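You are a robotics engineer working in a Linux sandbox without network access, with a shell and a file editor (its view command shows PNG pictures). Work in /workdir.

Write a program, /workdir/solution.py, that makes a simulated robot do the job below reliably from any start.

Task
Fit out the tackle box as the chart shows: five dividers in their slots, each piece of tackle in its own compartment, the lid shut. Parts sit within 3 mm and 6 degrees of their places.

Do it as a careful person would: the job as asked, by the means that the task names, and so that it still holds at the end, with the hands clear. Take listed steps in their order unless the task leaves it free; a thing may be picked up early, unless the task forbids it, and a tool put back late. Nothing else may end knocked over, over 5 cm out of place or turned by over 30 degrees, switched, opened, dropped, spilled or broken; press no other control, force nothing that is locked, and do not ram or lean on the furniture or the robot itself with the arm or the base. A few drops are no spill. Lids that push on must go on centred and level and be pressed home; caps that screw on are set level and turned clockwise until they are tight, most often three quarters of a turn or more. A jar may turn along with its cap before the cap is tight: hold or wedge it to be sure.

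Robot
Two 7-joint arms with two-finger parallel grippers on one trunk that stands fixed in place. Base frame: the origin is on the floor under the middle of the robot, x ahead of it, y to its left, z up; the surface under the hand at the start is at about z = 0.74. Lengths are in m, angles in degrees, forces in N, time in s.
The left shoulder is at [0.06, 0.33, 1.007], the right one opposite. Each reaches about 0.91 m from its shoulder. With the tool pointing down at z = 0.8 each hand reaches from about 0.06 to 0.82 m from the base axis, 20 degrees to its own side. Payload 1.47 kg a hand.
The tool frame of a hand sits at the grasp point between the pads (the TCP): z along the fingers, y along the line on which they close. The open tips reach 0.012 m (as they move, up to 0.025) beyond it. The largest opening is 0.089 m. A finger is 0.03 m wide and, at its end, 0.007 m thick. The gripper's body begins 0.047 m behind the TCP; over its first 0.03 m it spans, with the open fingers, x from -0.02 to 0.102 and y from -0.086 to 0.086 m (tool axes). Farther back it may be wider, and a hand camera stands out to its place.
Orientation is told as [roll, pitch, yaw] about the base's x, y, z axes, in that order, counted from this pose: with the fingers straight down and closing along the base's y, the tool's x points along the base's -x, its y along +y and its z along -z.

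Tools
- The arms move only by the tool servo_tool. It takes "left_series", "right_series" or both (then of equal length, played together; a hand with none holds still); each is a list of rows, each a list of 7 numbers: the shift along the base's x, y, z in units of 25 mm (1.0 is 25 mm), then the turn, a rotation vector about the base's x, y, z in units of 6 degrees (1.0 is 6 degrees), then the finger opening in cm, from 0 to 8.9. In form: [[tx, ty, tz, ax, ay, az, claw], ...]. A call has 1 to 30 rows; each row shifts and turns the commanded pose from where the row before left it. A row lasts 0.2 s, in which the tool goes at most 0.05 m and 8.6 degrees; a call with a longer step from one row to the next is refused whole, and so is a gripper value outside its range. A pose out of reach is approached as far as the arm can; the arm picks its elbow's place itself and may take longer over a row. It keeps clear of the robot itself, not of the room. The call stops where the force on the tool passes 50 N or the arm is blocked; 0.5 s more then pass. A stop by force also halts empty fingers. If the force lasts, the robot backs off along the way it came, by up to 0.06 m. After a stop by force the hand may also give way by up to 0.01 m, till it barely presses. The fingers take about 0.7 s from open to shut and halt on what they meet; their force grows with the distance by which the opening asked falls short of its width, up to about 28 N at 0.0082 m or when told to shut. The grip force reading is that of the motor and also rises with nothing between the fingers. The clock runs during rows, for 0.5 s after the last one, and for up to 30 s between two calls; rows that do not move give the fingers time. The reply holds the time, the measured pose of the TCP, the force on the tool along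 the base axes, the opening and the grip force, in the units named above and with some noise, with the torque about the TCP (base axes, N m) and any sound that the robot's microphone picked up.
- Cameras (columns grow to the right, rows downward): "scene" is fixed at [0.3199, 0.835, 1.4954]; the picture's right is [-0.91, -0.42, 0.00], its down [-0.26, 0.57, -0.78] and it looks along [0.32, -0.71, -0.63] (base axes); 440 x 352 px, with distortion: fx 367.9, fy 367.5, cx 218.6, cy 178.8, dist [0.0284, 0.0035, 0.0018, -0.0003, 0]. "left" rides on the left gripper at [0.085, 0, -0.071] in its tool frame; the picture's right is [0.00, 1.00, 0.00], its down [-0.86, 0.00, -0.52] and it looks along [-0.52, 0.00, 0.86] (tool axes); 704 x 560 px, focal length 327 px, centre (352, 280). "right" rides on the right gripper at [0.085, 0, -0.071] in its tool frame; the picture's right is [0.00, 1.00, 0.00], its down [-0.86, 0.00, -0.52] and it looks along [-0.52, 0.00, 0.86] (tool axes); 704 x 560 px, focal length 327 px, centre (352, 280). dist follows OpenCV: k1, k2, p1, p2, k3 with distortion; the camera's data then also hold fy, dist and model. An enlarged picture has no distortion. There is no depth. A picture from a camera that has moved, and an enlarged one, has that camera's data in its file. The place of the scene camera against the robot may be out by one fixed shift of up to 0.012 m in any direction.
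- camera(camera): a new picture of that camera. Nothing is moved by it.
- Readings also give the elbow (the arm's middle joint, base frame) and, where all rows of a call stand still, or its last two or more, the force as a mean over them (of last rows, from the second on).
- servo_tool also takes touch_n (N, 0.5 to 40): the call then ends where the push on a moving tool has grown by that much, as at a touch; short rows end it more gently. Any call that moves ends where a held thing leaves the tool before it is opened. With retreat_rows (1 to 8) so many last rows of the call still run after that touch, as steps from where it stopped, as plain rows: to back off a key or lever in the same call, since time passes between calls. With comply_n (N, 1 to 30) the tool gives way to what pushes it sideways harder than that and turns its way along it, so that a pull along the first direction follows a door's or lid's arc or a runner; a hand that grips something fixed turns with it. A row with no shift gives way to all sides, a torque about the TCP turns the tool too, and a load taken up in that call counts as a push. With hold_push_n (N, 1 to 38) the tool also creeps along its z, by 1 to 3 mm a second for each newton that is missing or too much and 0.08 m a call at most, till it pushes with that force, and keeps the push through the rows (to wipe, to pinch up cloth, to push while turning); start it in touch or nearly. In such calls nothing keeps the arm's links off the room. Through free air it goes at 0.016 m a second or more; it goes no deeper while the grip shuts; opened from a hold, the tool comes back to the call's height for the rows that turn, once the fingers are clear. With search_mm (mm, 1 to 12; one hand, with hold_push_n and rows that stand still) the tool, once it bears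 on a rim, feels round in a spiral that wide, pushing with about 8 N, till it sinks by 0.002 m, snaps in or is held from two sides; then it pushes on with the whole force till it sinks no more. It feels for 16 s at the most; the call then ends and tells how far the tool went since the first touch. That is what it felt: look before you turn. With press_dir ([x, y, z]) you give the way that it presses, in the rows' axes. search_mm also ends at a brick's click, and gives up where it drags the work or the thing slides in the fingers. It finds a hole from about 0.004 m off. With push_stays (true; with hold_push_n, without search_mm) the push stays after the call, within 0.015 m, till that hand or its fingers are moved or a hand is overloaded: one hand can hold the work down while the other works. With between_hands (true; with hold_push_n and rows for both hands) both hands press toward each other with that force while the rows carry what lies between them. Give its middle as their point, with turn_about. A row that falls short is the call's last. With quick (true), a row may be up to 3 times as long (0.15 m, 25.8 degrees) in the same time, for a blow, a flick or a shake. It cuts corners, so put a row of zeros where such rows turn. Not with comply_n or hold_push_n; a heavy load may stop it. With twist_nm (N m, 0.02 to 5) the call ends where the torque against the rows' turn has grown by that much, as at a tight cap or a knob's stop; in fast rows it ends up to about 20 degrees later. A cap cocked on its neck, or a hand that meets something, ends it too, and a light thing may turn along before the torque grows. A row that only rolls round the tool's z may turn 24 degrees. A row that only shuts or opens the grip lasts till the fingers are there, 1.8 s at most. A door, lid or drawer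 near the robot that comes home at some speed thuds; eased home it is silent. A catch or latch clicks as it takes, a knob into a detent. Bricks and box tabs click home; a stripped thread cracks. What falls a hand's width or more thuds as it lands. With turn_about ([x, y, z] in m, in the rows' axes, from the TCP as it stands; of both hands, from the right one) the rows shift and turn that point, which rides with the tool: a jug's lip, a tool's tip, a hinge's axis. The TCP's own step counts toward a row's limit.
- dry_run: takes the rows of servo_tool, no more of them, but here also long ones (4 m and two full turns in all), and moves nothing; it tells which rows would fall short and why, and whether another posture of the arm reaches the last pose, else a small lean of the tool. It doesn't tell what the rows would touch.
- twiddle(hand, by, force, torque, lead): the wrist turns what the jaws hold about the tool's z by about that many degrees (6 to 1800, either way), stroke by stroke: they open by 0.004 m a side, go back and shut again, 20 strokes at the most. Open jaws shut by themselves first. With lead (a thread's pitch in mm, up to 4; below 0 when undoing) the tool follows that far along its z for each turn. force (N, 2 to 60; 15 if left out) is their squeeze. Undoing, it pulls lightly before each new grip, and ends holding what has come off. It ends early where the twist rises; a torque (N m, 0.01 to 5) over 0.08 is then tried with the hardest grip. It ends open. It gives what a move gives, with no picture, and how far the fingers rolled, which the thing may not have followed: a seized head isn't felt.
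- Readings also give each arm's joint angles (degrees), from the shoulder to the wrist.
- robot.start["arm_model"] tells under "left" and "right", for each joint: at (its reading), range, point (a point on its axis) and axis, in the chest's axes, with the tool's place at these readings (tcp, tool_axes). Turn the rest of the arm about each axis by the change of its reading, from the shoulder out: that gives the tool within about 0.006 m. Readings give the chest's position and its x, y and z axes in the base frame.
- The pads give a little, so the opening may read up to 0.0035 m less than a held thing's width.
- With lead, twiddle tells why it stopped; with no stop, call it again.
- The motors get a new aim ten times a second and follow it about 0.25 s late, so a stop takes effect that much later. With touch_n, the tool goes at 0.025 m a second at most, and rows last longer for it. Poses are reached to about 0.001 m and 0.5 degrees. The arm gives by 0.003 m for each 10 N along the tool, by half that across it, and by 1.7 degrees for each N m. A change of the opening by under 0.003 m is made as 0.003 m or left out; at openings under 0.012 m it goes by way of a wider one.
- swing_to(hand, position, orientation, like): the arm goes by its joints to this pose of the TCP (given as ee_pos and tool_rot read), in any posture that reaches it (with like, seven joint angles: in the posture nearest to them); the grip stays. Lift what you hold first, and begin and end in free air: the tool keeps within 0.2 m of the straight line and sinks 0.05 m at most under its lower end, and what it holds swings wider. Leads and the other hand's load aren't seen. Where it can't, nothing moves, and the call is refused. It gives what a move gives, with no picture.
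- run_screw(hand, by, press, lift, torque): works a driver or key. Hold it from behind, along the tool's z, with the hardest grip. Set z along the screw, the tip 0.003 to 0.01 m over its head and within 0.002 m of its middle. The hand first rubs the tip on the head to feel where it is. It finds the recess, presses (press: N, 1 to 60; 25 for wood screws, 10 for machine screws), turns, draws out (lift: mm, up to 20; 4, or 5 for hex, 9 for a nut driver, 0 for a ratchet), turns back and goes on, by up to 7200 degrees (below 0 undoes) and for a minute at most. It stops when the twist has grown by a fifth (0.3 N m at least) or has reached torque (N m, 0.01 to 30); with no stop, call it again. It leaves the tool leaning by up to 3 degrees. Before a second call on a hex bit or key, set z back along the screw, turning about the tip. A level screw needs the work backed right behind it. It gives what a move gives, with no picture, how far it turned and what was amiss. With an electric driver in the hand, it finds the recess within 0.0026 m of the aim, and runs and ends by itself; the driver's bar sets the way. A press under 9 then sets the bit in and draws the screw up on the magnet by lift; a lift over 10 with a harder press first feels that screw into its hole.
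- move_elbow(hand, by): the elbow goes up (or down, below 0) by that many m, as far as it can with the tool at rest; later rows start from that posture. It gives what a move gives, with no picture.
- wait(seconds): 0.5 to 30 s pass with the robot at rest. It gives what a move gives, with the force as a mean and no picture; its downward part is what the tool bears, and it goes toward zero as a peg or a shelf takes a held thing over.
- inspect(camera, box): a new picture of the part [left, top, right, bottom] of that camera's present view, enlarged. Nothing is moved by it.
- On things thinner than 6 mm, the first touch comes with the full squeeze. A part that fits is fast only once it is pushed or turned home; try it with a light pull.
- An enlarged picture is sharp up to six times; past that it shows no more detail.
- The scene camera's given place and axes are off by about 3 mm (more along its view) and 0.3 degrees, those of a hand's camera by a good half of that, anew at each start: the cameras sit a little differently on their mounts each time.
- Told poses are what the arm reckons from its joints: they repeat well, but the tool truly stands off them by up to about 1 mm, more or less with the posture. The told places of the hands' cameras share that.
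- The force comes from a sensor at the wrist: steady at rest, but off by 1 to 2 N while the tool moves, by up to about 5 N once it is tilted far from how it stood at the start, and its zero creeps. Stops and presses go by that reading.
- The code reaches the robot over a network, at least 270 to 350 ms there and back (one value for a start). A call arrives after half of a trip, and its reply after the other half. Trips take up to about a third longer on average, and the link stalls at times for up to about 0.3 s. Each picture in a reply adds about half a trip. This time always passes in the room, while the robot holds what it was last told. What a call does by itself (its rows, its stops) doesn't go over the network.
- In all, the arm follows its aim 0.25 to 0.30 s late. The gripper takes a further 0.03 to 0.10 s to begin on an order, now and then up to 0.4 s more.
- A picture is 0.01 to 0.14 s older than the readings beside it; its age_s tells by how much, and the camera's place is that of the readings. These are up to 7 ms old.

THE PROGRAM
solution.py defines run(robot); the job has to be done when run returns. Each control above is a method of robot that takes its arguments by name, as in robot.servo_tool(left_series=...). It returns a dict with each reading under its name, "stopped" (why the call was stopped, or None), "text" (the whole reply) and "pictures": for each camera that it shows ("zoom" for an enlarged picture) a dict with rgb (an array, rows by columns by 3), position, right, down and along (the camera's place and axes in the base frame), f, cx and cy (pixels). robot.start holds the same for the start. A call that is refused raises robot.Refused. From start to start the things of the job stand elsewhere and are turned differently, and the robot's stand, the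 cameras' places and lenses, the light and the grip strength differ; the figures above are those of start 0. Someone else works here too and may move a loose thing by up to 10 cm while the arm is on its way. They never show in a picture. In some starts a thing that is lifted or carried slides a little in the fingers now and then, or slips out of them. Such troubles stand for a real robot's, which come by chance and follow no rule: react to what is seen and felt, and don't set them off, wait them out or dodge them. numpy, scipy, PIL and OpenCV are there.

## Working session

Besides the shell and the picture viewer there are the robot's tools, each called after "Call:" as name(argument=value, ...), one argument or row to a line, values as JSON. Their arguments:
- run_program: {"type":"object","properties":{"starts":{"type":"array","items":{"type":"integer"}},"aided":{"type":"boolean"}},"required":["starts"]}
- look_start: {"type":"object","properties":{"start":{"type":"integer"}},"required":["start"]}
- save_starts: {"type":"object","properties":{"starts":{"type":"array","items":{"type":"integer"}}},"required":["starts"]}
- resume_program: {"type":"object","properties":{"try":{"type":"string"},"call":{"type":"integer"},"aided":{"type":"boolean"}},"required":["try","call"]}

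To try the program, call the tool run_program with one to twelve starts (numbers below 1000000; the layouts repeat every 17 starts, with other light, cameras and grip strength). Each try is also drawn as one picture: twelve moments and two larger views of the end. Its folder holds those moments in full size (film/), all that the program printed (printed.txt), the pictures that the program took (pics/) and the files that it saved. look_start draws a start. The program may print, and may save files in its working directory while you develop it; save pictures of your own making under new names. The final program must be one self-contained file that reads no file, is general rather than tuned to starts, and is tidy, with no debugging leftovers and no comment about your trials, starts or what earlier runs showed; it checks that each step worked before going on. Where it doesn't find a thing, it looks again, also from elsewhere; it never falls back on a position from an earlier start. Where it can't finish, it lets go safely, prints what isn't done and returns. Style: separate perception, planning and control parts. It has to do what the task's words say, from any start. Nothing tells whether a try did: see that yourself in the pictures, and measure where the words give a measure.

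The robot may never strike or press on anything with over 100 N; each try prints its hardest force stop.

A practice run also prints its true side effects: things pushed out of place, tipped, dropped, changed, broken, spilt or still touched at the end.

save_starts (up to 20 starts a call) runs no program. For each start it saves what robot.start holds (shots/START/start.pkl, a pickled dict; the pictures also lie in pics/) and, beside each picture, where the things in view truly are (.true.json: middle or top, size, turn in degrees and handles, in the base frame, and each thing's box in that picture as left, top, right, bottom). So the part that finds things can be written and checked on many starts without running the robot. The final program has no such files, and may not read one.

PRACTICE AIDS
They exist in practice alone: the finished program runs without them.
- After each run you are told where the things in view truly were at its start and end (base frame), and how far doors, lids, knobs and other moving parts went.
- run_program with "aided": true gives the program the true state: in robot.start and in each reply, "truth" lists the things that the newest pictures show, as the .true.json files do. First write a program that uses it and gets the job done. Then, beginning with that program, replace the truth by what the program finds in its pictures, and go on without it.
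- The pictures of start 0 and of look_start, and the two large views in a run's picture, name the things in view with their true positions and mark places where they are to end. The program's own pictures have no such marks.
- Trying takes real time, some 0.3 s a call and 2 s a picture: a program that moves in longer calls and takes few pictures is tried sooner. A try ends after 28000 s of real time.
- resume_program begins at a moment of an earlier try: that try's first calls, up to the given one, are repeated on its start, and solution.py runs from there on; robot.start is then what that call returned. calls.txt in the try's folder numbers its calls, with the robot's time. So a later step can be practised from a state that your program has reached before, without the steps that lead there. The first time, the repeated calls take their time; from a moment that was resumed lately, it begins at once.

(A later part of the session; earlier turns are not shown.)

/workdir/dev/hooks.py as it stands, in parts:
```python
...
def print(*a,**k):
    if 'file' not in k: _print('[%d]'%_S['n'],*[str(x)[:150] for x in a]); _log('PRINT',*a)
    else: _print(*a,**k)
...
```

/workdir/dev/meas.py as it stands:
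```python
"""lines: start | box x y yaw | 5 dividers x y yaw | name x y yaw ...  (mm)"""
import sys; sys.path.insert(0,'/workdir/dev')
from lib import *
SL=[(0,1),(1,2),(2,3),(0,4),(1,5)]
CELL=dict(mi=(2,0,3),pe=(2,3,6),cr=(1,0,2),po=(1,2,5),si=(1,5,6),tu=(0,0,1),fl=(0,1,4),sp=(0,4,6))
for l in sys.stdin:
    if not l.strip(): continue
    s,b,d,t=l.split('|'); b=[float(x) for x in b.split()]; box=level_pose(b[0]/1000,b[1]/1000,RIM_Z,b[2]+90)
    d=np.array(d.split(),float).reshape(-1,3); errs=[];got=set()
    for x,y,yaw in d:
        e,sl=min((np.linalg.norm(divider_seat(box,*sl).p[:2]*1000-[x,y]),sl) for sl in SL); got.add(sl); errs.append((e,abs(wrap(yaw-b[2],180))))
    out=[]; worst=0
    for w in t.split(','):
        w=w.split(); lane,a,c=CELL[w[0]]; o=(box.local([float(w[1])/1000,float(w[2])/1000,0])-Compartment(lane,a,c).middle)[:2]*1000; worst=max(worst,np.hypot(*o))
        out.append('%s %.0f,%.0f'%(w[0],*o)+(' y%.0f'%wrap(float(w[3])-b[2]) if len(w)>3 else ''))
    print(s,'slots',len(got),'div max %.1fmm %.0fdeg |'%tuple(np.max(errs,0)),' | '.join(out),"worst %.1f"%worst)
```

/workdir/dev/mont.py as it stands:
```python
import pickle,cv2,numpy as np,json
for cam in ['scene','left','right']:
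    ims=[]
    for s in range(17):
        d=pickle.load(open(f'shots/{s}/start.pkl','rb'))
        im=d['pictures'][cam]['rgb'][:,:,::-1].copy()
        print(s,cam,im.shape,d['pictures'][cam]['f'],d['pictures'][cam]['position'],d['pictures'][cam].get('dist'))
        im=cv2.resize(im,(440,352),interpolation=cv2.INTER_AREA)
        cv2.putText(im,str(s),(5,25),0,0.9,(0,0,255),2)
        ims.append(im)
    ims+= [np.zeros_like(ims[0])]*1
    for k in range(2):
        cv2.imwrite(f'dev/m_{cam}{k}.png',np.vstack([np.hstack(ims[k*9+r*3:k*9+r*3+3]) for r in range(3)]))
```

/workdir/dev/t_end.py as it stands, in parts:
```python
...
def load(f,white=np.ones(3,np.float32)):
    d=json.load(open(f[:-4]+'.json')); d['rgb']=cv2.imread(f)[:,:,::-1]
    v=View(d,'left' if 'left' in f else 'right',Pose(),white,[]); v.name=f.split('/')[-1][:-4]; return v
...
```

```bash
cd /workdir && cat /tmp/mont.py; ls runs/064_start475/pics | wc -l; ls runs/064_start475/pics | sed -n 1,6p; tail -5 runs/064_start475/calls.txt; cat runs/064_start475/printed.txt; ls runs/064_start475/film
```

```text
import sys,glob,cv2,numpy as np
run,lo,hi=sys.argv[1],int(sys.argv[2]),int(sys.argv[3]); cols=int(sys.argv[4]) if len(sys.argv)>4 else 4
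fs=sorted(glob.glob(f'/workdir/runs/{run}/pics/*.png'),key=lambda f:int(f.split('/')[-1].split('_')[0]))
tiles=[]
for f in fs:
    if lo<=int(f.split('/')[-1].split('_')[0])<=hi:
        im=cv2.resize(cv2.imread(f),(440,350),interpolation=cv2.INTER_AREA); cv2.putText(im,f.split('/')[-1],(3,15),0,0.5,(0,255,255),1); tiles.append(im)
tiles=tiles[:16]
while len(tiles)%cols: tiles.append(tiles[0]*0)
cv2.imwrite('/tmp/v2.png',np.vstack([np.hstack(tiles[i:i+cols]) for i in range(0,len(tiles),cols)]))
560
000_left.json
000_left.png
000_right.json
000_right.png
000_scene.json
000_scene.png
732 1449.1 s dry_run
733 1453.4 s servo_tool
734 1453.7 s camera
735 1456.6 s servo_tool
736 1460.1 s servo_tool
Setback: the fingers missed the crank.
Setback: the float slipped out.
Setback: the float wasn't found.
Setback: the float wasn't found.
Setback: the float wasn't found.
Setback: the float wasn't found.
Not done: the float; the lid.
00_0s.png
01_40s.png
02_103s.png
03_178s.png
04_252s.png
05_354s.png
06_487s.png
07_675s.png
08_880s.png
09_1094s.png
10_1279s.png
11_1460s.png
```

```bash
cd /workdir && grep -n "TACKLE =" src/*.py; sed -n 1,304p src/b_models.py; awk '$2>640 && $2<800' runs/064_start475/calls.txt | tr '\n' ';'
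```

```text
src/b_models.py:262:TACKLE = (*LURES, SINKER, TUB, FLOAT, SPOOL)

# ======================================================================================================================
# Models of the things and of the hand
# ======================================================================================================================

TABLE_Z = 0.74
WORK_AREA = np.array([[0.15, -0.75], [0.92, 0.6]])
PLACE_SHIFT, PLACE_ANGLE = 0.003, 6.0  # How far a part may sit off its place.

# The box's frame lies in the middle of its rim, x toward the hinge and y to the left.
BOX_HALF = np.array([0.0825, 0.116])
BOX_HEIGHT = 0.036
WALL = 0.003
LANES, SLOTS = 3, 5
LANE_PITCH = (2 * BOX_HALF[0] - WALL) / LANES
SLOT_PITCH = 2 * (BOX_HALF[1] - WALL) / (SLOTS + 1)
RIM_Z = TABLE_Z + BOX_HEIGHT
FLOOR_Z = TABLE_Z + 0.0035


def lane_x(lane):
    """Lanes count from the front."""
    return (lane - (LANES - 1) / 2) * LANE_PITCH


def slot_y(slot):
    """Slots count from 1 at the left; 0 and SLOTS + 1 are the end walls."""
    return ((SLOTS + 1) / 2 - slot) * SLOT_PITCH


WIDE_OPEN = 0.0888
CAMERA = Pose(np.array([0.085, 0.0, -0.071]), turn([0, -31.1, 0]) @ spin(90))


def tip_reach(gap):
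    """How far the finger tips stand out beyond the TCP; they swing on links."""
    return float(np.sqrt(0.055 ** 2 - (gap / 2 - 0.009) ** 2)) - 0.0299


@dataclass(frozen=True, eq=False)
class Block:
    """A cuboid: the pose of its middle and its half sizes."""
    pose: Pose
    half: np.ndarray

    @staticmethod
    def spanning(low, high, frame=Pose()):
        low, high = np.array(low, float), np.array(high, float)
        return Block(frame @ Pose((low + high) / 2), np.abs(high - low) / 2)

    def moved(self, frame):
        return Block(frame @ self.pose, self.half)

    def distance(self, points):
        """How far one point, or each of a list of points, lies outside the block; below 0 inside it."""
        excess = np.ascontiguousarray((np.abs(self.pose.local(points)) - self.half).T)
        return np.sqrt((np.maximum(excess, 0) ** 2).sum(0)) + np.minimum(excess.max(0), 0)

    def entry(self, origin, rays):
        """After how many of its lengths each ray from the origin enters the block; infinite where it misses."""
        start, along = self.pose.local(origin), rays @ self.pose.R + 1e-12
        first, second = (-self.half - start) / along, (self.half - start) / along
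        near, far = np.minimum(first, second).max(-1), np.maximum(first, second).min(-1)
        return np.where((near <= far) & (near > 0), near, np.inf)

    def grown(self, margin):
        return Block(self.pose, self.half + margin)

    def corners(self):
        return self.pose.apply(grid([-1, 1], [-1, 1], [-1, 1]) * self.half)

    def surface(self, spacing):
        points = grid(*(np.linspace(-1, 1, int(np.ceil(2 * half / spacing)) + 1) for half in self.half))
        return self.pose.apply(points[np.abs(points).max(1) > 0.999] * self.half)


PAD_HALF = 0.015


def finger_blocks(gap):
    """The fingers in the tool frame: a plate with a narrower bar on its back, which tapers toward the tip."""
    tip, pad = tip_reach(gap), gap / 2
    layers = ((PAD_HALF, 0, 0.0075, 0), (0.009, 0.0075, 0.01, 0.0015), (0.009, 0.01, 0.0137, 0.006))
    return [Block.spanning((-width, side * (pad + inner), tip - low), (width, side * (pad + outer), tip - 0.044))
            for side in (-1, 1) for width, inner, outer, low in layers]


def body_blocks(gap):
    """The rest of the hand in the tool frame: links, housing, wrist and camera."""
    tip, pad, elbow = tip_reach(gap), gap / 2, 0.054 + 0.37 * gap
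    blocks = [Block.spanning((-0.027, -0.054, -0.045), (0.027, 0.054, -0.080)),
              Block.spanning((-0.057, -0.050, -0.080), (0.045, 0.050, -0.150)),
              Block.spanning((-0.050, -0.050, -0.150), (0.050, 0.050, -0.290)),
              Block.spanning((0.045, -0.016, -0.064), (0.104, 0.016, -0.125))]
    for side in (-1, 1):
        blocks += [Block.spanning((-0.015, side * pad, tip - 0.039), (0.015, side * (pad + 0.018), tip - 0.070)),
                   Block.spanning((-0.009, side * pad, tip - 0.049), (0.009, side * (pad + 0.028), tip - 0.070)),
                   Block.spanning((-0.008, side * pad, tip - 0.057), (0.008, side * (pad + 0.038), tip - 0.080)),
                   Block.spanning((-0.008, side * 0.04, tip - 0.066), (0.008, side * elbow, tip - 0.095))]
    return blocks


def hand_blocks(tool, gap):
    return [block.moved(tool) for block in finger_blocks(gap) + body_blocks(gap)]


def floor_block(box):
    return Block.spanning((*-BOX_HALF, -BOX_HEIGHT), (*BOX_HALF, FLOOR_Z - RIM_Z), box)


def wall_blocks(box):
    x, y = BOX_HALF
    spans = [((middle - WALL / 2, -y, -BOX_HEIGHT), (middle + WALL / 2, y, 0))
             for middle in lane_x(np.arange(LANES + 1) - 0.5)]
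    spans += [((-x, side * y, -BOX_HEIGHT), (x, side * (y - WALL), 0)) for side in (-1, 1)]
    return [Block.spanning(low, high, box) for low, high in spans]


def rib_blocks(box):
    """The pairs of ribs that form the slots."""
    return [Block(box @ Pose(np.array([x, y, -BOX_HEIGHT / 2 - 0.001])), np.array([0.0045, 0.004, BOX_HEIGHT / 2]))
            for x, y in grid(lane_x(np.arange(LANES + 1) - 0.5), slot_y(np.arange(1, SLOTS + 1)))]


LID_OPEN = 125.0
HINGE = np.array([0.084, 0.0, 0.001])
LID_LENGTH, TAB_END = 0.167, 0.180


def lid_frame(box, angle):
    """The lid's frame: the origin on the hinge, the lid along -x."""
    return box @ Pose(HINGE, turn([0, angle, 0]))


def lid_blocks(box, angle=LID_OPEN):
    frame = lid_frame(box, angle)
    return [Block.spanning((0, -BOX_HALF[1], -0.001), (-LID_LENGTH, BOX_HALF[1], 0.003), frame),
            Block.spanning((-LID_LENGTH, -0.02, -0.001), (-TAB_END, 0.02, 0.004), frame)]


def spindle(profile, flatness=1.0):
    """Points on a body along x, from its half widths in mm at places along it."""
    angles = np.linspace(0, 2 * np.pi, 16, endpoint=False)
    return np.array([(x, width * np.cos(angle), flatness * width * np.sin(angle))
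                     for x, width in profile.items() for angle in angles]) / 1000


def drum(profile):
    """Points on a body round z, from its radii in mm at heights along it."""
    angles = np.linspace(0, 2 * np.pi, 32, endpoint=False)
    return np.array([(radius * np.cos(angle), radius * np.sin(angle), z)
                     for z, radius in profile.items() for angle in angles]) / 1000


def slab(*size):
    return grid([-1, 1], [-1, 1], [-1, 1]) * size / 2000


def lure(profile):
    return spindle(profile, 8 / max(profile.values()))


@dataclass(frozen=True)
class Hold:
    """A place for the pads on a thing, with a cost for choosing it.

    The finger tips reach past the thing's middle by the bite. Lengthwise the pads are centred on the place or, with a
    side of -1 or 1, begin there and lie wholly on that side of it.
    """
    bite: float
    place: float = 0.0
    side: int = 0
    cost: float = 0.0


def lure_holds(tails, waist):
    """Fingers fit into a lane only round a lure's thin tail; its waist serves for moving it on the table."""
    return (*(Hold(0.006, place, -1, cost) for place, cost in zip(tails, (0, 1, 8))), Hold(0.0055, waist, 0, 3))


@dataclass(frozen=True, eq=False)
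class Kind:
    """A kind of thing: its convex parts, and the ranges of hue, saturation and value of its own colour.

    A long thing has x toward its head or its white stem, a round one z along its axis, a plate y through its faces.
    A mottled thing shows its colours on at least the coloured share of its outline, round the mark along its x.
    It lies at the pitch. The shades are its colours where it mirrors a lamp or lies in the dark. An eye is given by its
    place along x, how far to either side it may show, and the colour of its ring. Counting lip and eyelets, its middle
    lies at the centre in its x and y.
    """
    name: str
    form: str
    parts: tuple
    colour: tuple
    holds: tuple = ()
    mottled: bool = True
    coloured: float = 0.3
    mark: float = 0.0
    pitch: float = 0.0
    shades: tuple = ()
    eye: tuple = None
    centre: tuple = (0.0, 0.0)

    @cached_property
    def points(self):
        return np.concatenate(self.parts)

    @cached_property
    def half(self):
        return np.abs(self.points).max(0)

    @cached_property
    def faces(self):
        return [np.unique(ConvexHull(part).equations.round(6), axis=0) for part in self.parts]

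    @cached_property
    def skin(self):
        """Points about a millimetre apart along all of the thing's edges."""
        edges = [part[[face[corner - 1], face[corner]]] for part in self.parts for face in ConvexHull(part).simplices
                 for corner in range(3)]
        points = np.concatenate([np.linspace(*edge, int(np.linalg.norm(edge[1] - edge[0]) / 0.001) + 2)
                                 for edge in edges])
        return points[np.unique(points.round(3), axis=0, return_index=True)[1]]

    @cached_property
    def rough_skin(self):
        return self.skin[np.unique(np.round(self.skin / 0.004), axis=0, return_index=True)[1]]

    def resting(self, pose, z):
        """The pose at that height at which the thing's lowest point lies on the level z."""
        return pose.raised(z - pose.apply(self.points)[:, 2].min())


MINNOW = Kind("minnow", "long", (lure({44: 2, 37: 5.5, 29: 8.3, 19: 9.9, 9: 10.2, -1: 9.6, -11: 8.2, -46: 2}),),
              ((100, 150), (0.3, 1), (0.12, 1)), lure_holds((-0.021, -0.015, -0.03), 0.007), centre=(0.0004, 0.0008))
PENCIL = Kind("pencil", "long",
              (lure({46: 2.5, 38: 5.5, 28: 8, 15: 9.6, 0: 10.5, -12: 10.2, -24: 8.6, -35: 6.1, -46: 2}),),
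              ((300, 345), (0.16, 1), (0.15, 1)),
              (*lure_holds((-0.022, -0.027, -0.034), -0.003), Hold(0.006, 0.022, 1, 1)),
              eye=(0.034, 0.003, ((15, 75), (0.08, 0.6), (0.1, 1))), centre=(0.0009, 0.0))
CRANK = Kind("crank", "long",
             (lure({27: 2, 23: 7.5, 16.5: 10.8, 9.5: 12.3, 2.5: 12.5, -6.5: 11, -15.5: 7.5, -27.5: 2}),),
             ((19, 31), (0.62, 1), (0.2, 1)), lure_holds((-0.0055, -0.008, -0.0155), 0.0035),
             shades=(((22, 38), (0.54, 1), (0.88, 1)),), eye=(0.0165, 0.006, ((35, 75), (0.15, 0.55), (0.1, 1))),
             centre=(0.0014, 0.0))
POPPER = Kind("popper", "long", (lure({40: 11, 10: 11.5, 0: 11, -10: 9.3, -20: 7, -40: 2.3}),),
              ((347, 369), (0.42, 1), (0.12, 1)), lure_holds((-0.019, -0.014, -0.027), 0.005), mark=-0.005)
FLOAT = Kind("float", "long", (spindle({27: 1.3, 10: 4.8, -2: 7.5, -10: 8.8, -15: 8.8, -22: 6, -26: 2}),
                               spindle({50: 1.3, 20: 1.3}), spindle({-20: 2, -50: 2})),
             ((6, 20), (0.58, 1), (0.2, 1)),
             (Hold(0.0055, -0.002), Hold(0.0055, -0.009, 0, 0.5), Hold(0.0055, 0.004, 1, 4), Hold(0.0035, 0.013, 1, 8),
              Hold(0.003, 0.016, 1, 12), Hold(0.0026, 0.019, 1, 14), Hold(0.0022, 0.022, 1, 16)),
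             coloured=0.18, mark=-0.026, pitch=7.0)
SINKER = Kind("sinker", "round", (drum({-11.5: 9, -3: 11.15, 1: 10.4, 6: 8, 11: 3.5}),),
              ((0, 360), (0, 0.17), (0.1, 0.62)), (Hold(0.0058),), coloured=0.4)
TUB = Kind("bead tub", "round", (drum({-11: 12, 5.5: 12}), drum({5.5: 13, 11: 13})), ((240, 290), (0.3, 1), (0.08, 1)),
           (Hold(-0.0062, cost=1), Hold(0.002)), coloured=0.2)
SPOOL = Kind("leader spool", "round", (drum({-8: 21, 8: 21}),), ((200, 235), (0.35, 1), (0.1, 1)), (Hold(0.002),),
             coloured=0.15)
SNUG = (SINKER, CRANK)  # The fingers that hold these fill a lane from wall to wall.
LURES = (MINNOW, PENCIL, CRANK, POPPER)
TACKLE = (*LURES, SINKER, TUB, FLOAT, SPOOL)

DIVIDER = Kind("divider", "plate", (slab(50, 3, 31),), ((30, 50), (0.54, 1), (0.18, 1)), (Hold(0.001),), mottled=False,
               shades=(((35, 55), (0.425, 1), (0.66, 1)), ((30, 50), (0.7, 1), (0.08, 1)),
                       ((50, 62), (0.36, 1), (0.78, 1))))
SHINING_EDGE = ((36, 66), (0.12, 1), (0.6, 1))
DIVIDER_COUNT = 5
DRAWING_HALF = np.array([0.1125, 0.16])
TABLE_WOOD = ((14, 30), (0.12, 0.65), (0.12, 1))
LIGHT_WOOD = ((30, 45), (0.15, 1), (0.15, 1))
BOARD = Kind("tackle board", "board", (slab(220, 230, 12),), LIGHT_WOOD, mottled=False)
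RACK = Kind("divider rack", "board", (slab(100, 200, 12),), LIGHT_WOOD, mottled=False)
BOARD_Z = TABLE_Z + 2 * BOARD.half[2]

TABLE = Block.spanning((0.1, -1.5, 0), (1.5, 1.5, TABLE_Z))
RACK_PITCH, RAIL_HEIGHT = 0.04, 0.008


def board_blocks(board):
    """The tackle board with the rails and pegs of its cradle."""
    top = BOARD.half[2]
    return ([Block(board, BOARD.half)]
            + [Block.spanning((x - 0.002, 0.029, top), (x + 0.002, 0.053, top + 0.005), board) for x in (0.018, 0.038)]
            + [Block.spanning((0.022, y - 0.003, top), (0.036, y + 0.003, top + 0.007), board) for y in (0.007, 0.09)])


def rack_places(rack):
    """The poses in which dividers stand in the rack."""
    return [rack @ Pose(np.array([0, RACK_PITCH * (place - (DIVIDER_COUNT - 1) / 2), RACK.half[2] + DIVIDER.half[2]]))
            for place in range(DIVIDER_COUNT)]


def rack_blocks(rack):
    """The rack with a pair of rails at each place."""
    low = -DIVIDER.half[2]
    return [Block(rack, RACK.half)] + [
        Block.spanning((-0.029, side * 0.0025, low), (0.029, side * 0.0065, low + RAIL_HEIGHT), place)
        for place in rack_places(rack) for side in (-1, 1)]


def divider_seat(box, lane, slot):
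    return box @ Pose(np.array([lane_x(lane), slot_y(slot), FLOOR_Z - RIM_Z + DIVIDER.half[2]]))

349 641.3 s servo_tool;350 643.3 s servo_tool;351 644.8 s servo_tool;352 646.8 s servo_tool;353 648.9 s servo_tool;354 649.2 s camera;355 650.7 s servo_tool;356 651.0 s camera;357 651.5 s camera;358 652.0 s inspect;359 655.4 s servo_tool;360 657.0 s servo_tool;361 658.9 s servo_tool;362 659.2 s dry_run;363 660.9 s servo_tool;364 661.2 s camera;365 662.0 s inspect;366 662.5 s dry_run;367 666.0 s servo_tool;368 666.2 s camera;369 667.1 s inspect;370 668.2 s dry_run;371 675.1 s servo_tool;372 678.8 s servo_tool;373 679.1 s camera;374 680.0 s dry_run;375 686.9 s servo_tool;376 689.4 s servo_tool;377 689.7 s camera;378 691.3 s dry_run;379 696.2 s servo_tool;380 696.5 s camera;381 698.1 s servo_tool;382 700.4 s servo_tool;383 702.6 s servo_tool;384 704.1 s servo_tool;385 706.1 s servo_tool;386 709.0 s servo_tool;387 709.3 s camera;388 710.8 s servo_tool;389 711.1 s camera;390 711.6 s camera;391 712.2 s inspect;392 715.1 s servo_tool;393 716.5 s servo_tool;394 717.6 s servo_tool;395 717.9 s camera;396 718.5 s camera;397 719.0 s inspect;398 721.7 s servo_tool;399 723.4 s servo_tool;400 725.2 s servo_tool;401 727.0 s servo_tool;402 727.4 s dry_run;403 728.5 s servo_tool;404 728.8 s camera;405 729.8 s dry_run;406 733.3 s servo_tool;407 733.6 s camera;408 736.0 s dry_run;409 737.6 s servo_tool;410 737.9 s camera;411 740.3 s dry_run;412 743.8 s servo_tool;413 744.1 s camera;414 746.9 s dry_run;415 749.1 s servo_tool;416 749.4 s camera;417 751.0 s servo_tool;418 753.2 s servo_tool;419 755.5 s servo_tool;420 756.8 s servo_tool;421 758.8 s servo_tool;422 765.8 s servo_tool;423 769.0 s servo_tool;424 773.5 s servo_tool;425 773.8 s camera;426 774.3 s camera;427 774.8 s inspect;428 777.6 s servo_tool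;429 779.2 s servo_tool;430 781.1 s servo_tool;431 781.4 s dry_run;432 783.1 s servo_tool;433 783.4 s camera;434 784.4 s inspect;435 784.9 s dry_run;436 788.3 s servo_tool;437 788.6 s camera;438 790.0 s inspect;439 790.7 s dry_run;440 794.0 s servo_tool;441 794.2 s camera;442 795.0 s dry_run;443 798.5 s servo_tool;444 798.7 s camera;
```

```bash
cd /workdir && sed -n 130,200p src/k_scene.py | head -0; grep -n "def plan_route" -B32 -A32 src/*.py | cut -d- -f3- | head -90
```

```text
    def obstacles(self, apart_from=None):
        return ([TABLE] + self.screens() + ([floor_block(self.box), *rib_blocks(self.box)] if self.box else [])
                + self.boards() + [thing for thing in self.things if thing is not apart_from])


def lies_in(thing, box, cell):
    """Whether a thing lies down in a compartment."""
    points = box.local(thing.pose.apply(thing.kind.points)) - cell.middle
    return (np.abs(points[:, :2]) < cell.half + 0.005).all() and points[:, 2].max() < -0.001


def faces_right(thing, box, cell):
    """Whether a thing is turned roughly as the chart shows it."""
    if thing.kind.form == "long":
        return abs(wrap(thing.pose.yaw - box.yaw - 90 * cell.head)) < 45
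    return thing.kind is not TUB or thing.pose.R[2, 2] > 0.7


def neat_pose(thing, box, cell):
    """The thing's pose, slid to the middle of a compartment and turned along its lane."""
    pose = thing.pose.shifted((box.apply(cell.middle) - thing.pose.apply([*thing.kind.centre, 0])) * [1, 1, 0])
    return pose.turned(UP * wrap(box.yaw + 90 - pose.yaw, 180)) if thing.kind.form == "long" else pose


def sits_right(thing, box, cell):
    """Whether a thing lies within the task's tolerance of its place. The grey sinker shows too faintly to be judged."""
    shift, angle = neat_pose(thing, box, cell).apart(thing.pose)
    return thing.kind is SINKER or (faces_right(thing, box, cell) and shift < PLACE_SHIFT and angle < PLACE_ANGLE)


# ---- Ways and viewpoints ---------------------------------------------------------------------------------------------

src/k_scene.py:135:def plan_route(reach, start, yaw, goal, gap, obstacles, load):
    """Poses to pass through to a goal, with the hand and its load clear of the obstacles; None if there are none."""
    def room(pose):
        free = hand_clearance(pose, gap, obstacles, 0.02)
        return free if load is None else clearance(load.points(pose), obstacles, free)

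    def routes():
        yield [goal]
        for height, drawn_in in product((0.8, 0.85, 0.9, 0.98), (0.02, 0.1, 0.2)):
            height = max(height, min(start.p[2], goal.p[2]))
            yield [*(reach.within(pose.at_height(max(pose.p[2], height)), drawn_in) for pose in (start, goal)), goal]

    if room(goal) < 0:
        return None
    wanted, best = min(room(start), room(goal)) - 0.003, (0.0, None)
    for route in routes():
        least = np.inf
        for pose in reach.sweep(start, yaw, route, 0.02, 12.0):
            least = min(least, room(pose), 0.02 + reach.spare(pose))
            if least < min(best[0], wanted):
                break
        if least >= wanted:
            return route
        if least > best[0]:
            best = (least, route)
    return best[1]


def camera_pose(position, target, above=8.0):
    """The tool pose that has its camera at a position, looking over a target so that the fingers don't hide it."""
    sight = np.asarray(target) - position
    pitch = angle_between(CAMERA.R[:, 2], UP) - angle_between(sight, -UP) - above
    return Pose(np.array(position, float), tool_pose(position, heading(sight), pitch).R) @ Pose(-CAMERA.p)
```

```bash
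cd /workdir && python3 /tmp/mont.py 064_start475 440 490; awk '$1>=439 && $1<480' runs/064_start475/calls.txt | tr '\n' ';'
```

```text
439 790.7 s dry_run;440 794.0 s servo_tool;441 794.2 s camera;442 795.0 s dry_run;443 798.5 s servo_tool;444 798.7 s camera;445 800.1 s dry_run;446 807.1 s servo_tool;447 810.4 s servo_tool;448 810.7 s dry_run;449 812.9 s servo_tool;450 813.2 s camera;451 814.8 s servo_tool;452 817.0 s servo_tool;453 819.3 s servo_tool;454 820.6 s servo_tool;455 822.6 s servo_tool;456 826.1 s servo_tool;457 826.4 s dry_run;458 827.7 s servo_tool;459 828.0 s camera;460 828.6 s dry_run;461 832.0 s servo_tool;462 832.3 s camera;463 832.9 s dry_run;464 836.4 s servo_tool;465 836.7 s camera;466 837.3 s dry_run;467 844.2 s servo_tool;468 846.6 s servo_tool;469 846.9 s camera;470 850.5 s servo_tool;471 850.8 s camera;472 853.4 s servo_tool;473 853.6 s camera;474 855.9 s servo_tool;475 856.2 s camera;476 858.4 s servo_tool;477 858.7 s camera;478 860.8 s servo_tool;479 861.1 s camera;
```

View /tmp/v2.png

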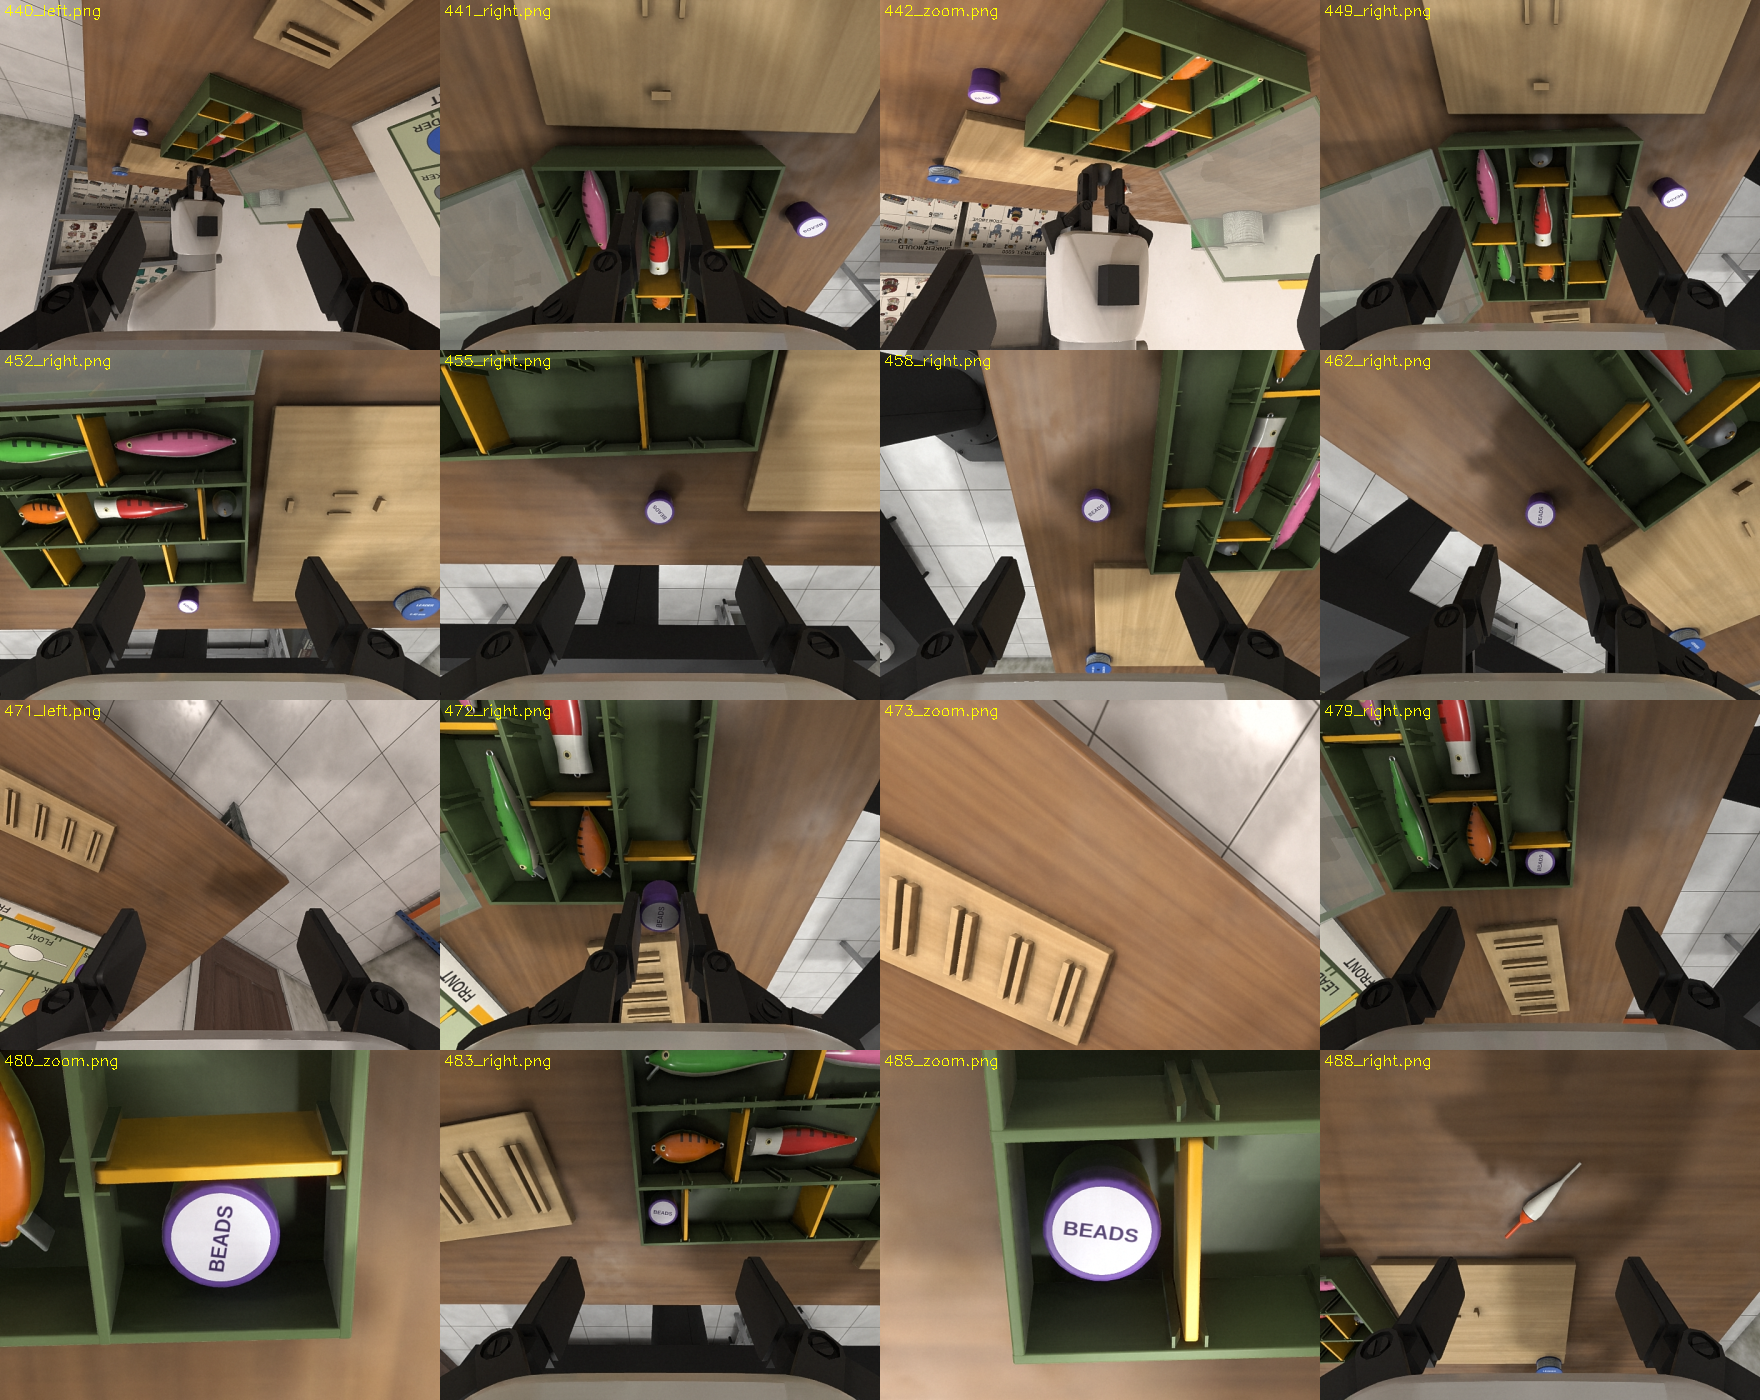

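```bash
cd /workdir && python3 /tmp/mont.py 064_start475 486 525 4; python3 - <<'E'
import json,glob
for f in sorted(glob.glob('/workdir/runs/064_start475/pics/*.json'),key=lambda f:int(f.split('/')[-1].split('_')[0])):
    n=int(f.split('/')[-1].split('_')[0])
    if 486<=n<=515: d=json.load(open(f)); print(f.split('/')[-1],[round(x,3) for x in d['position']],[round(x,2) for x in d['along']])
E
```

```text
488_right.json [0.832, -0.36, 0.923] [-0.52, 0.0, -0.86]
491_right.json [0.749, -0.445, 0.921] [-0.0, 0.52, -0.85]
497_right.json [0.808, -0.418, 0.903] [-0.36, 0.36, -0.86]
506_right.json [0.66, -0.104, 0.923] [-0.37, -0.37, -0.85]
510_right.json [0.662, -0.225, 0.923] [-0.36, 0.37, -0.85]
513_right.json [0.541, -0.225, 0.923] [0.36, 0.37, -0.86]
```

View /tmp/v2.png

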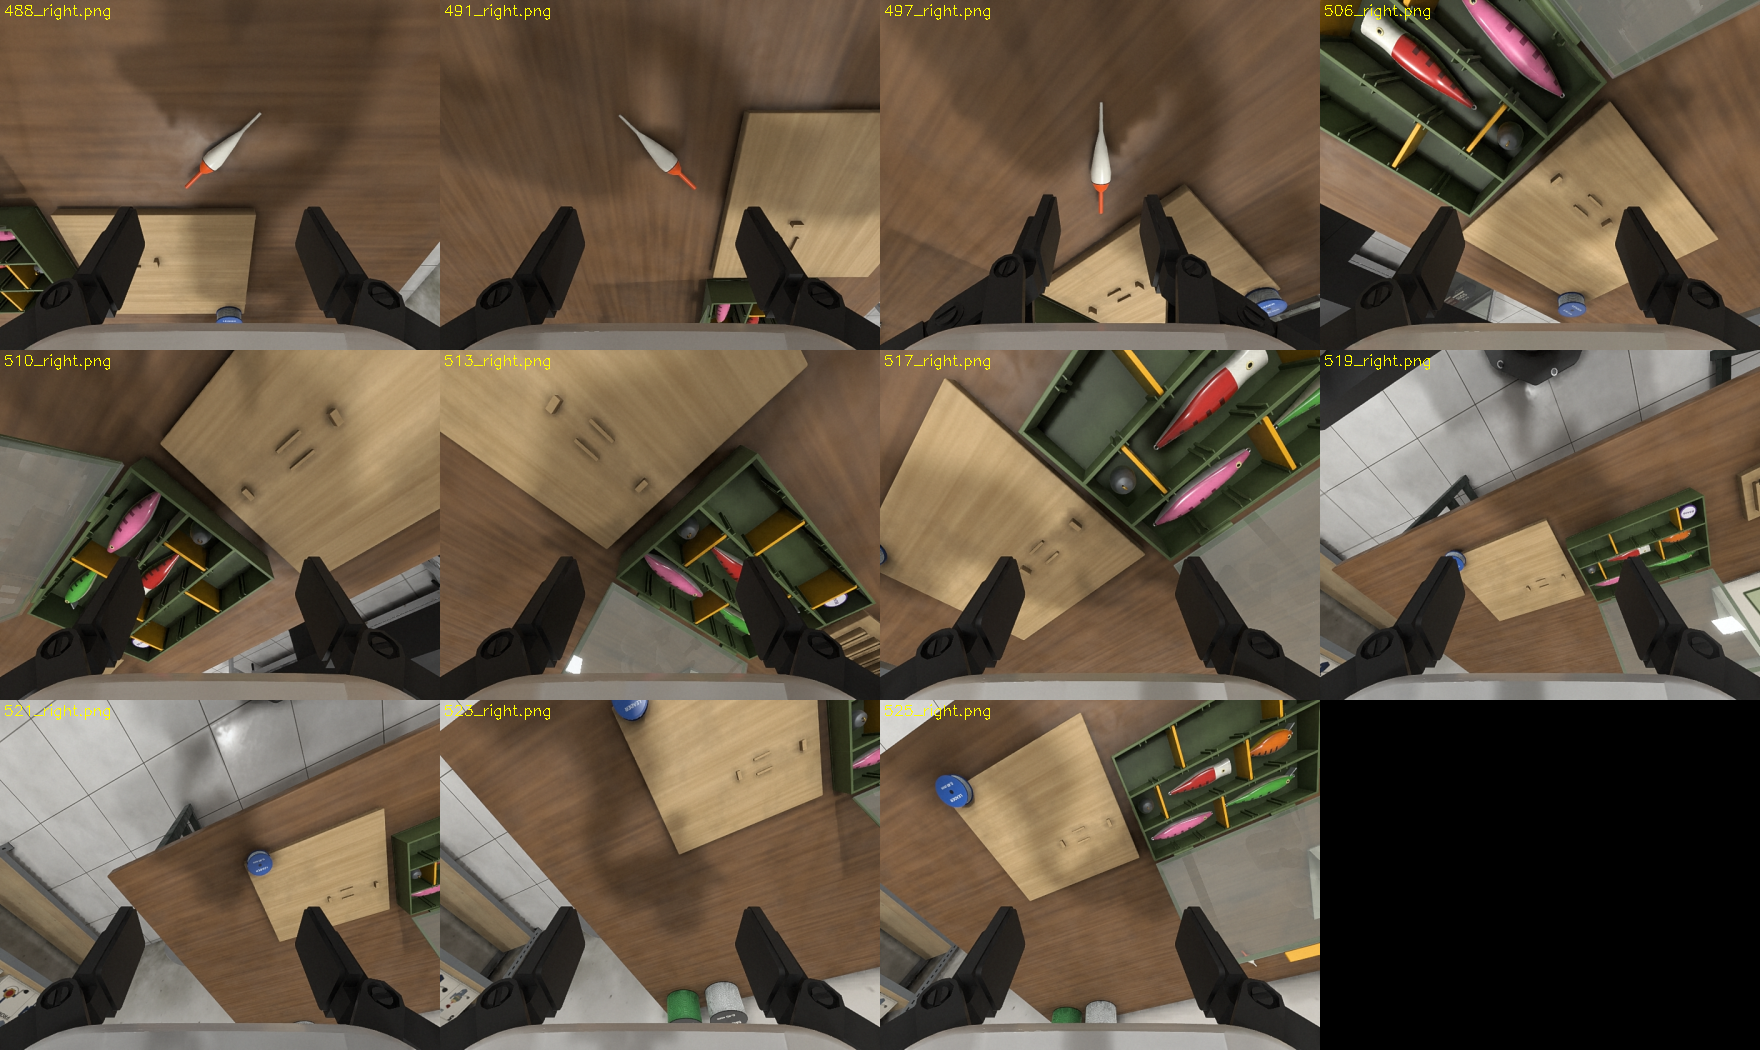

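```bash
cd /workdir && for r in 052 053 058 059 064; do python3 dev/meas2.py < dev/r$r.txt | grep -E '^[0-9]' | grep -oE '^[0-9]+|si [-0-9.,]+|WORST.*' | tr '\n' ' ' | sed 's/\(WORST [0-9.]*\)/\1\n/g'; done; cat dev/r052.txt dev/r053.txt dev/r058.txt dev/r059.txt dev/r064.txt | python3 dev/meas2.py | tail -8; cat dev/x44.py; cat dev/resume.py | head -60
```

```text
400 WORST 2.5
 401 WORST 2.4
 402 WORST 2.6
 403 WORST 3.5
 404 WORST 3.0
 405 WORST 1.7
 406 si 0.0,-2.2 WORST 2.4
 407 WORST 2.3
 408 WORST 3.3
 409 WORST 3.9
 410 WORST 2.2
 411 WORST 3.8
 412 WORST 2.9
 414 WORST 2.4
 415 WORST 2.5
 416 WORST 3.4
 417 WORST 2.0
 418 WORST 3.6
 419 WORST 2.5
 420 WORST 2.3
 421 WORST 4.5
 422 WORST 1.6
 423 si -0.7,-0.1 WORST 2.7
 446 si -0.2,-0.8 WORST 1.6
 447 si -0.1,-1.0 WORST 2.0
 448 WORST 1.3
 449 si -0.4,-0.3 WORST 3.8
 450 si 0.2,-0.7 WORST 1.8
 451 si -0.5,0.1 WORST 1.2
 452 si 0.4,0.5 WORST 1.8
 453 si -0.3,0.2 WORST 2.7
 454 WORST 1.8
 455 si -0.8,-0.5 WORST 1.7
 456 si -0.0,0.5 WORST 1.9
 457 WORST 2.5
 458 si -0.3,-0.2 WORST 1.5
 459 si -0.2,0.5 WORST 3.1
 460 WORST 1.5
 461 si -0.1,-0.6 WORST 2.3
 463 WORST 1.6
 464 si -0.2,-0.8 WORST 2.3
 465 WORST 2.1
 466 si 0.0,-2.9 WORST 2.9
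 467 si 0.7,-0.8 WORST 1.9
 468 si 0.1,0.4 WORST 1.5
 469 si -0.9,0.6 WORST 1.3
 470 si 0.3,-2.9 WORST 2.9
 471 WORST 1.7
 472 si 0.2,0.4 WORST 2.0
 473 si -0.5,-0.5 WORST 1.7
 474 WORST 1.8
 475 si 0.4,-1.3 WORST 2.1
 mi [-0.3  0.3] [1.1 0.9]
pe [0.6 0.4] [1.1 1. ]
cr [0.  0.5] [0.9 1.2]
po [-0.1  0.5] [0.7 0.9]
tu [-0.1 -0.2] [0.9 1. ]
fl [-0.4  0.2] [0.9 1. ]
sp [-0.1  0.3] [0.9 0.7]
si [-0.1 -0.5] [0.4 1. ]

_S['keep']=False
_v0=_verdict
def _verdict(job):
    import resource; _print('rss',resource.getrusage(resource.RUSAGE_SELF).ru_maxrss//1024)
    for cam in ('left',):
        pass
    _v0(job)
def _restore(job,path,errs):
    d=_pk.load(open(path,'rb')); KN={k.name:k for k in (*TACKLE,DIVIDER)}
    sc=job.scene; sc.box=Pose(*d['box']); sc.seated=set(d['seated']); sc.things=[Sighting(KN[n],Pose(p,R),m) for n,p,R,m in d['things']]
    sc.board=Pose(*d['board']) if d.get('board') else None; sc.rack=Pose(*d['rack']) if d.get('rack') else None
```

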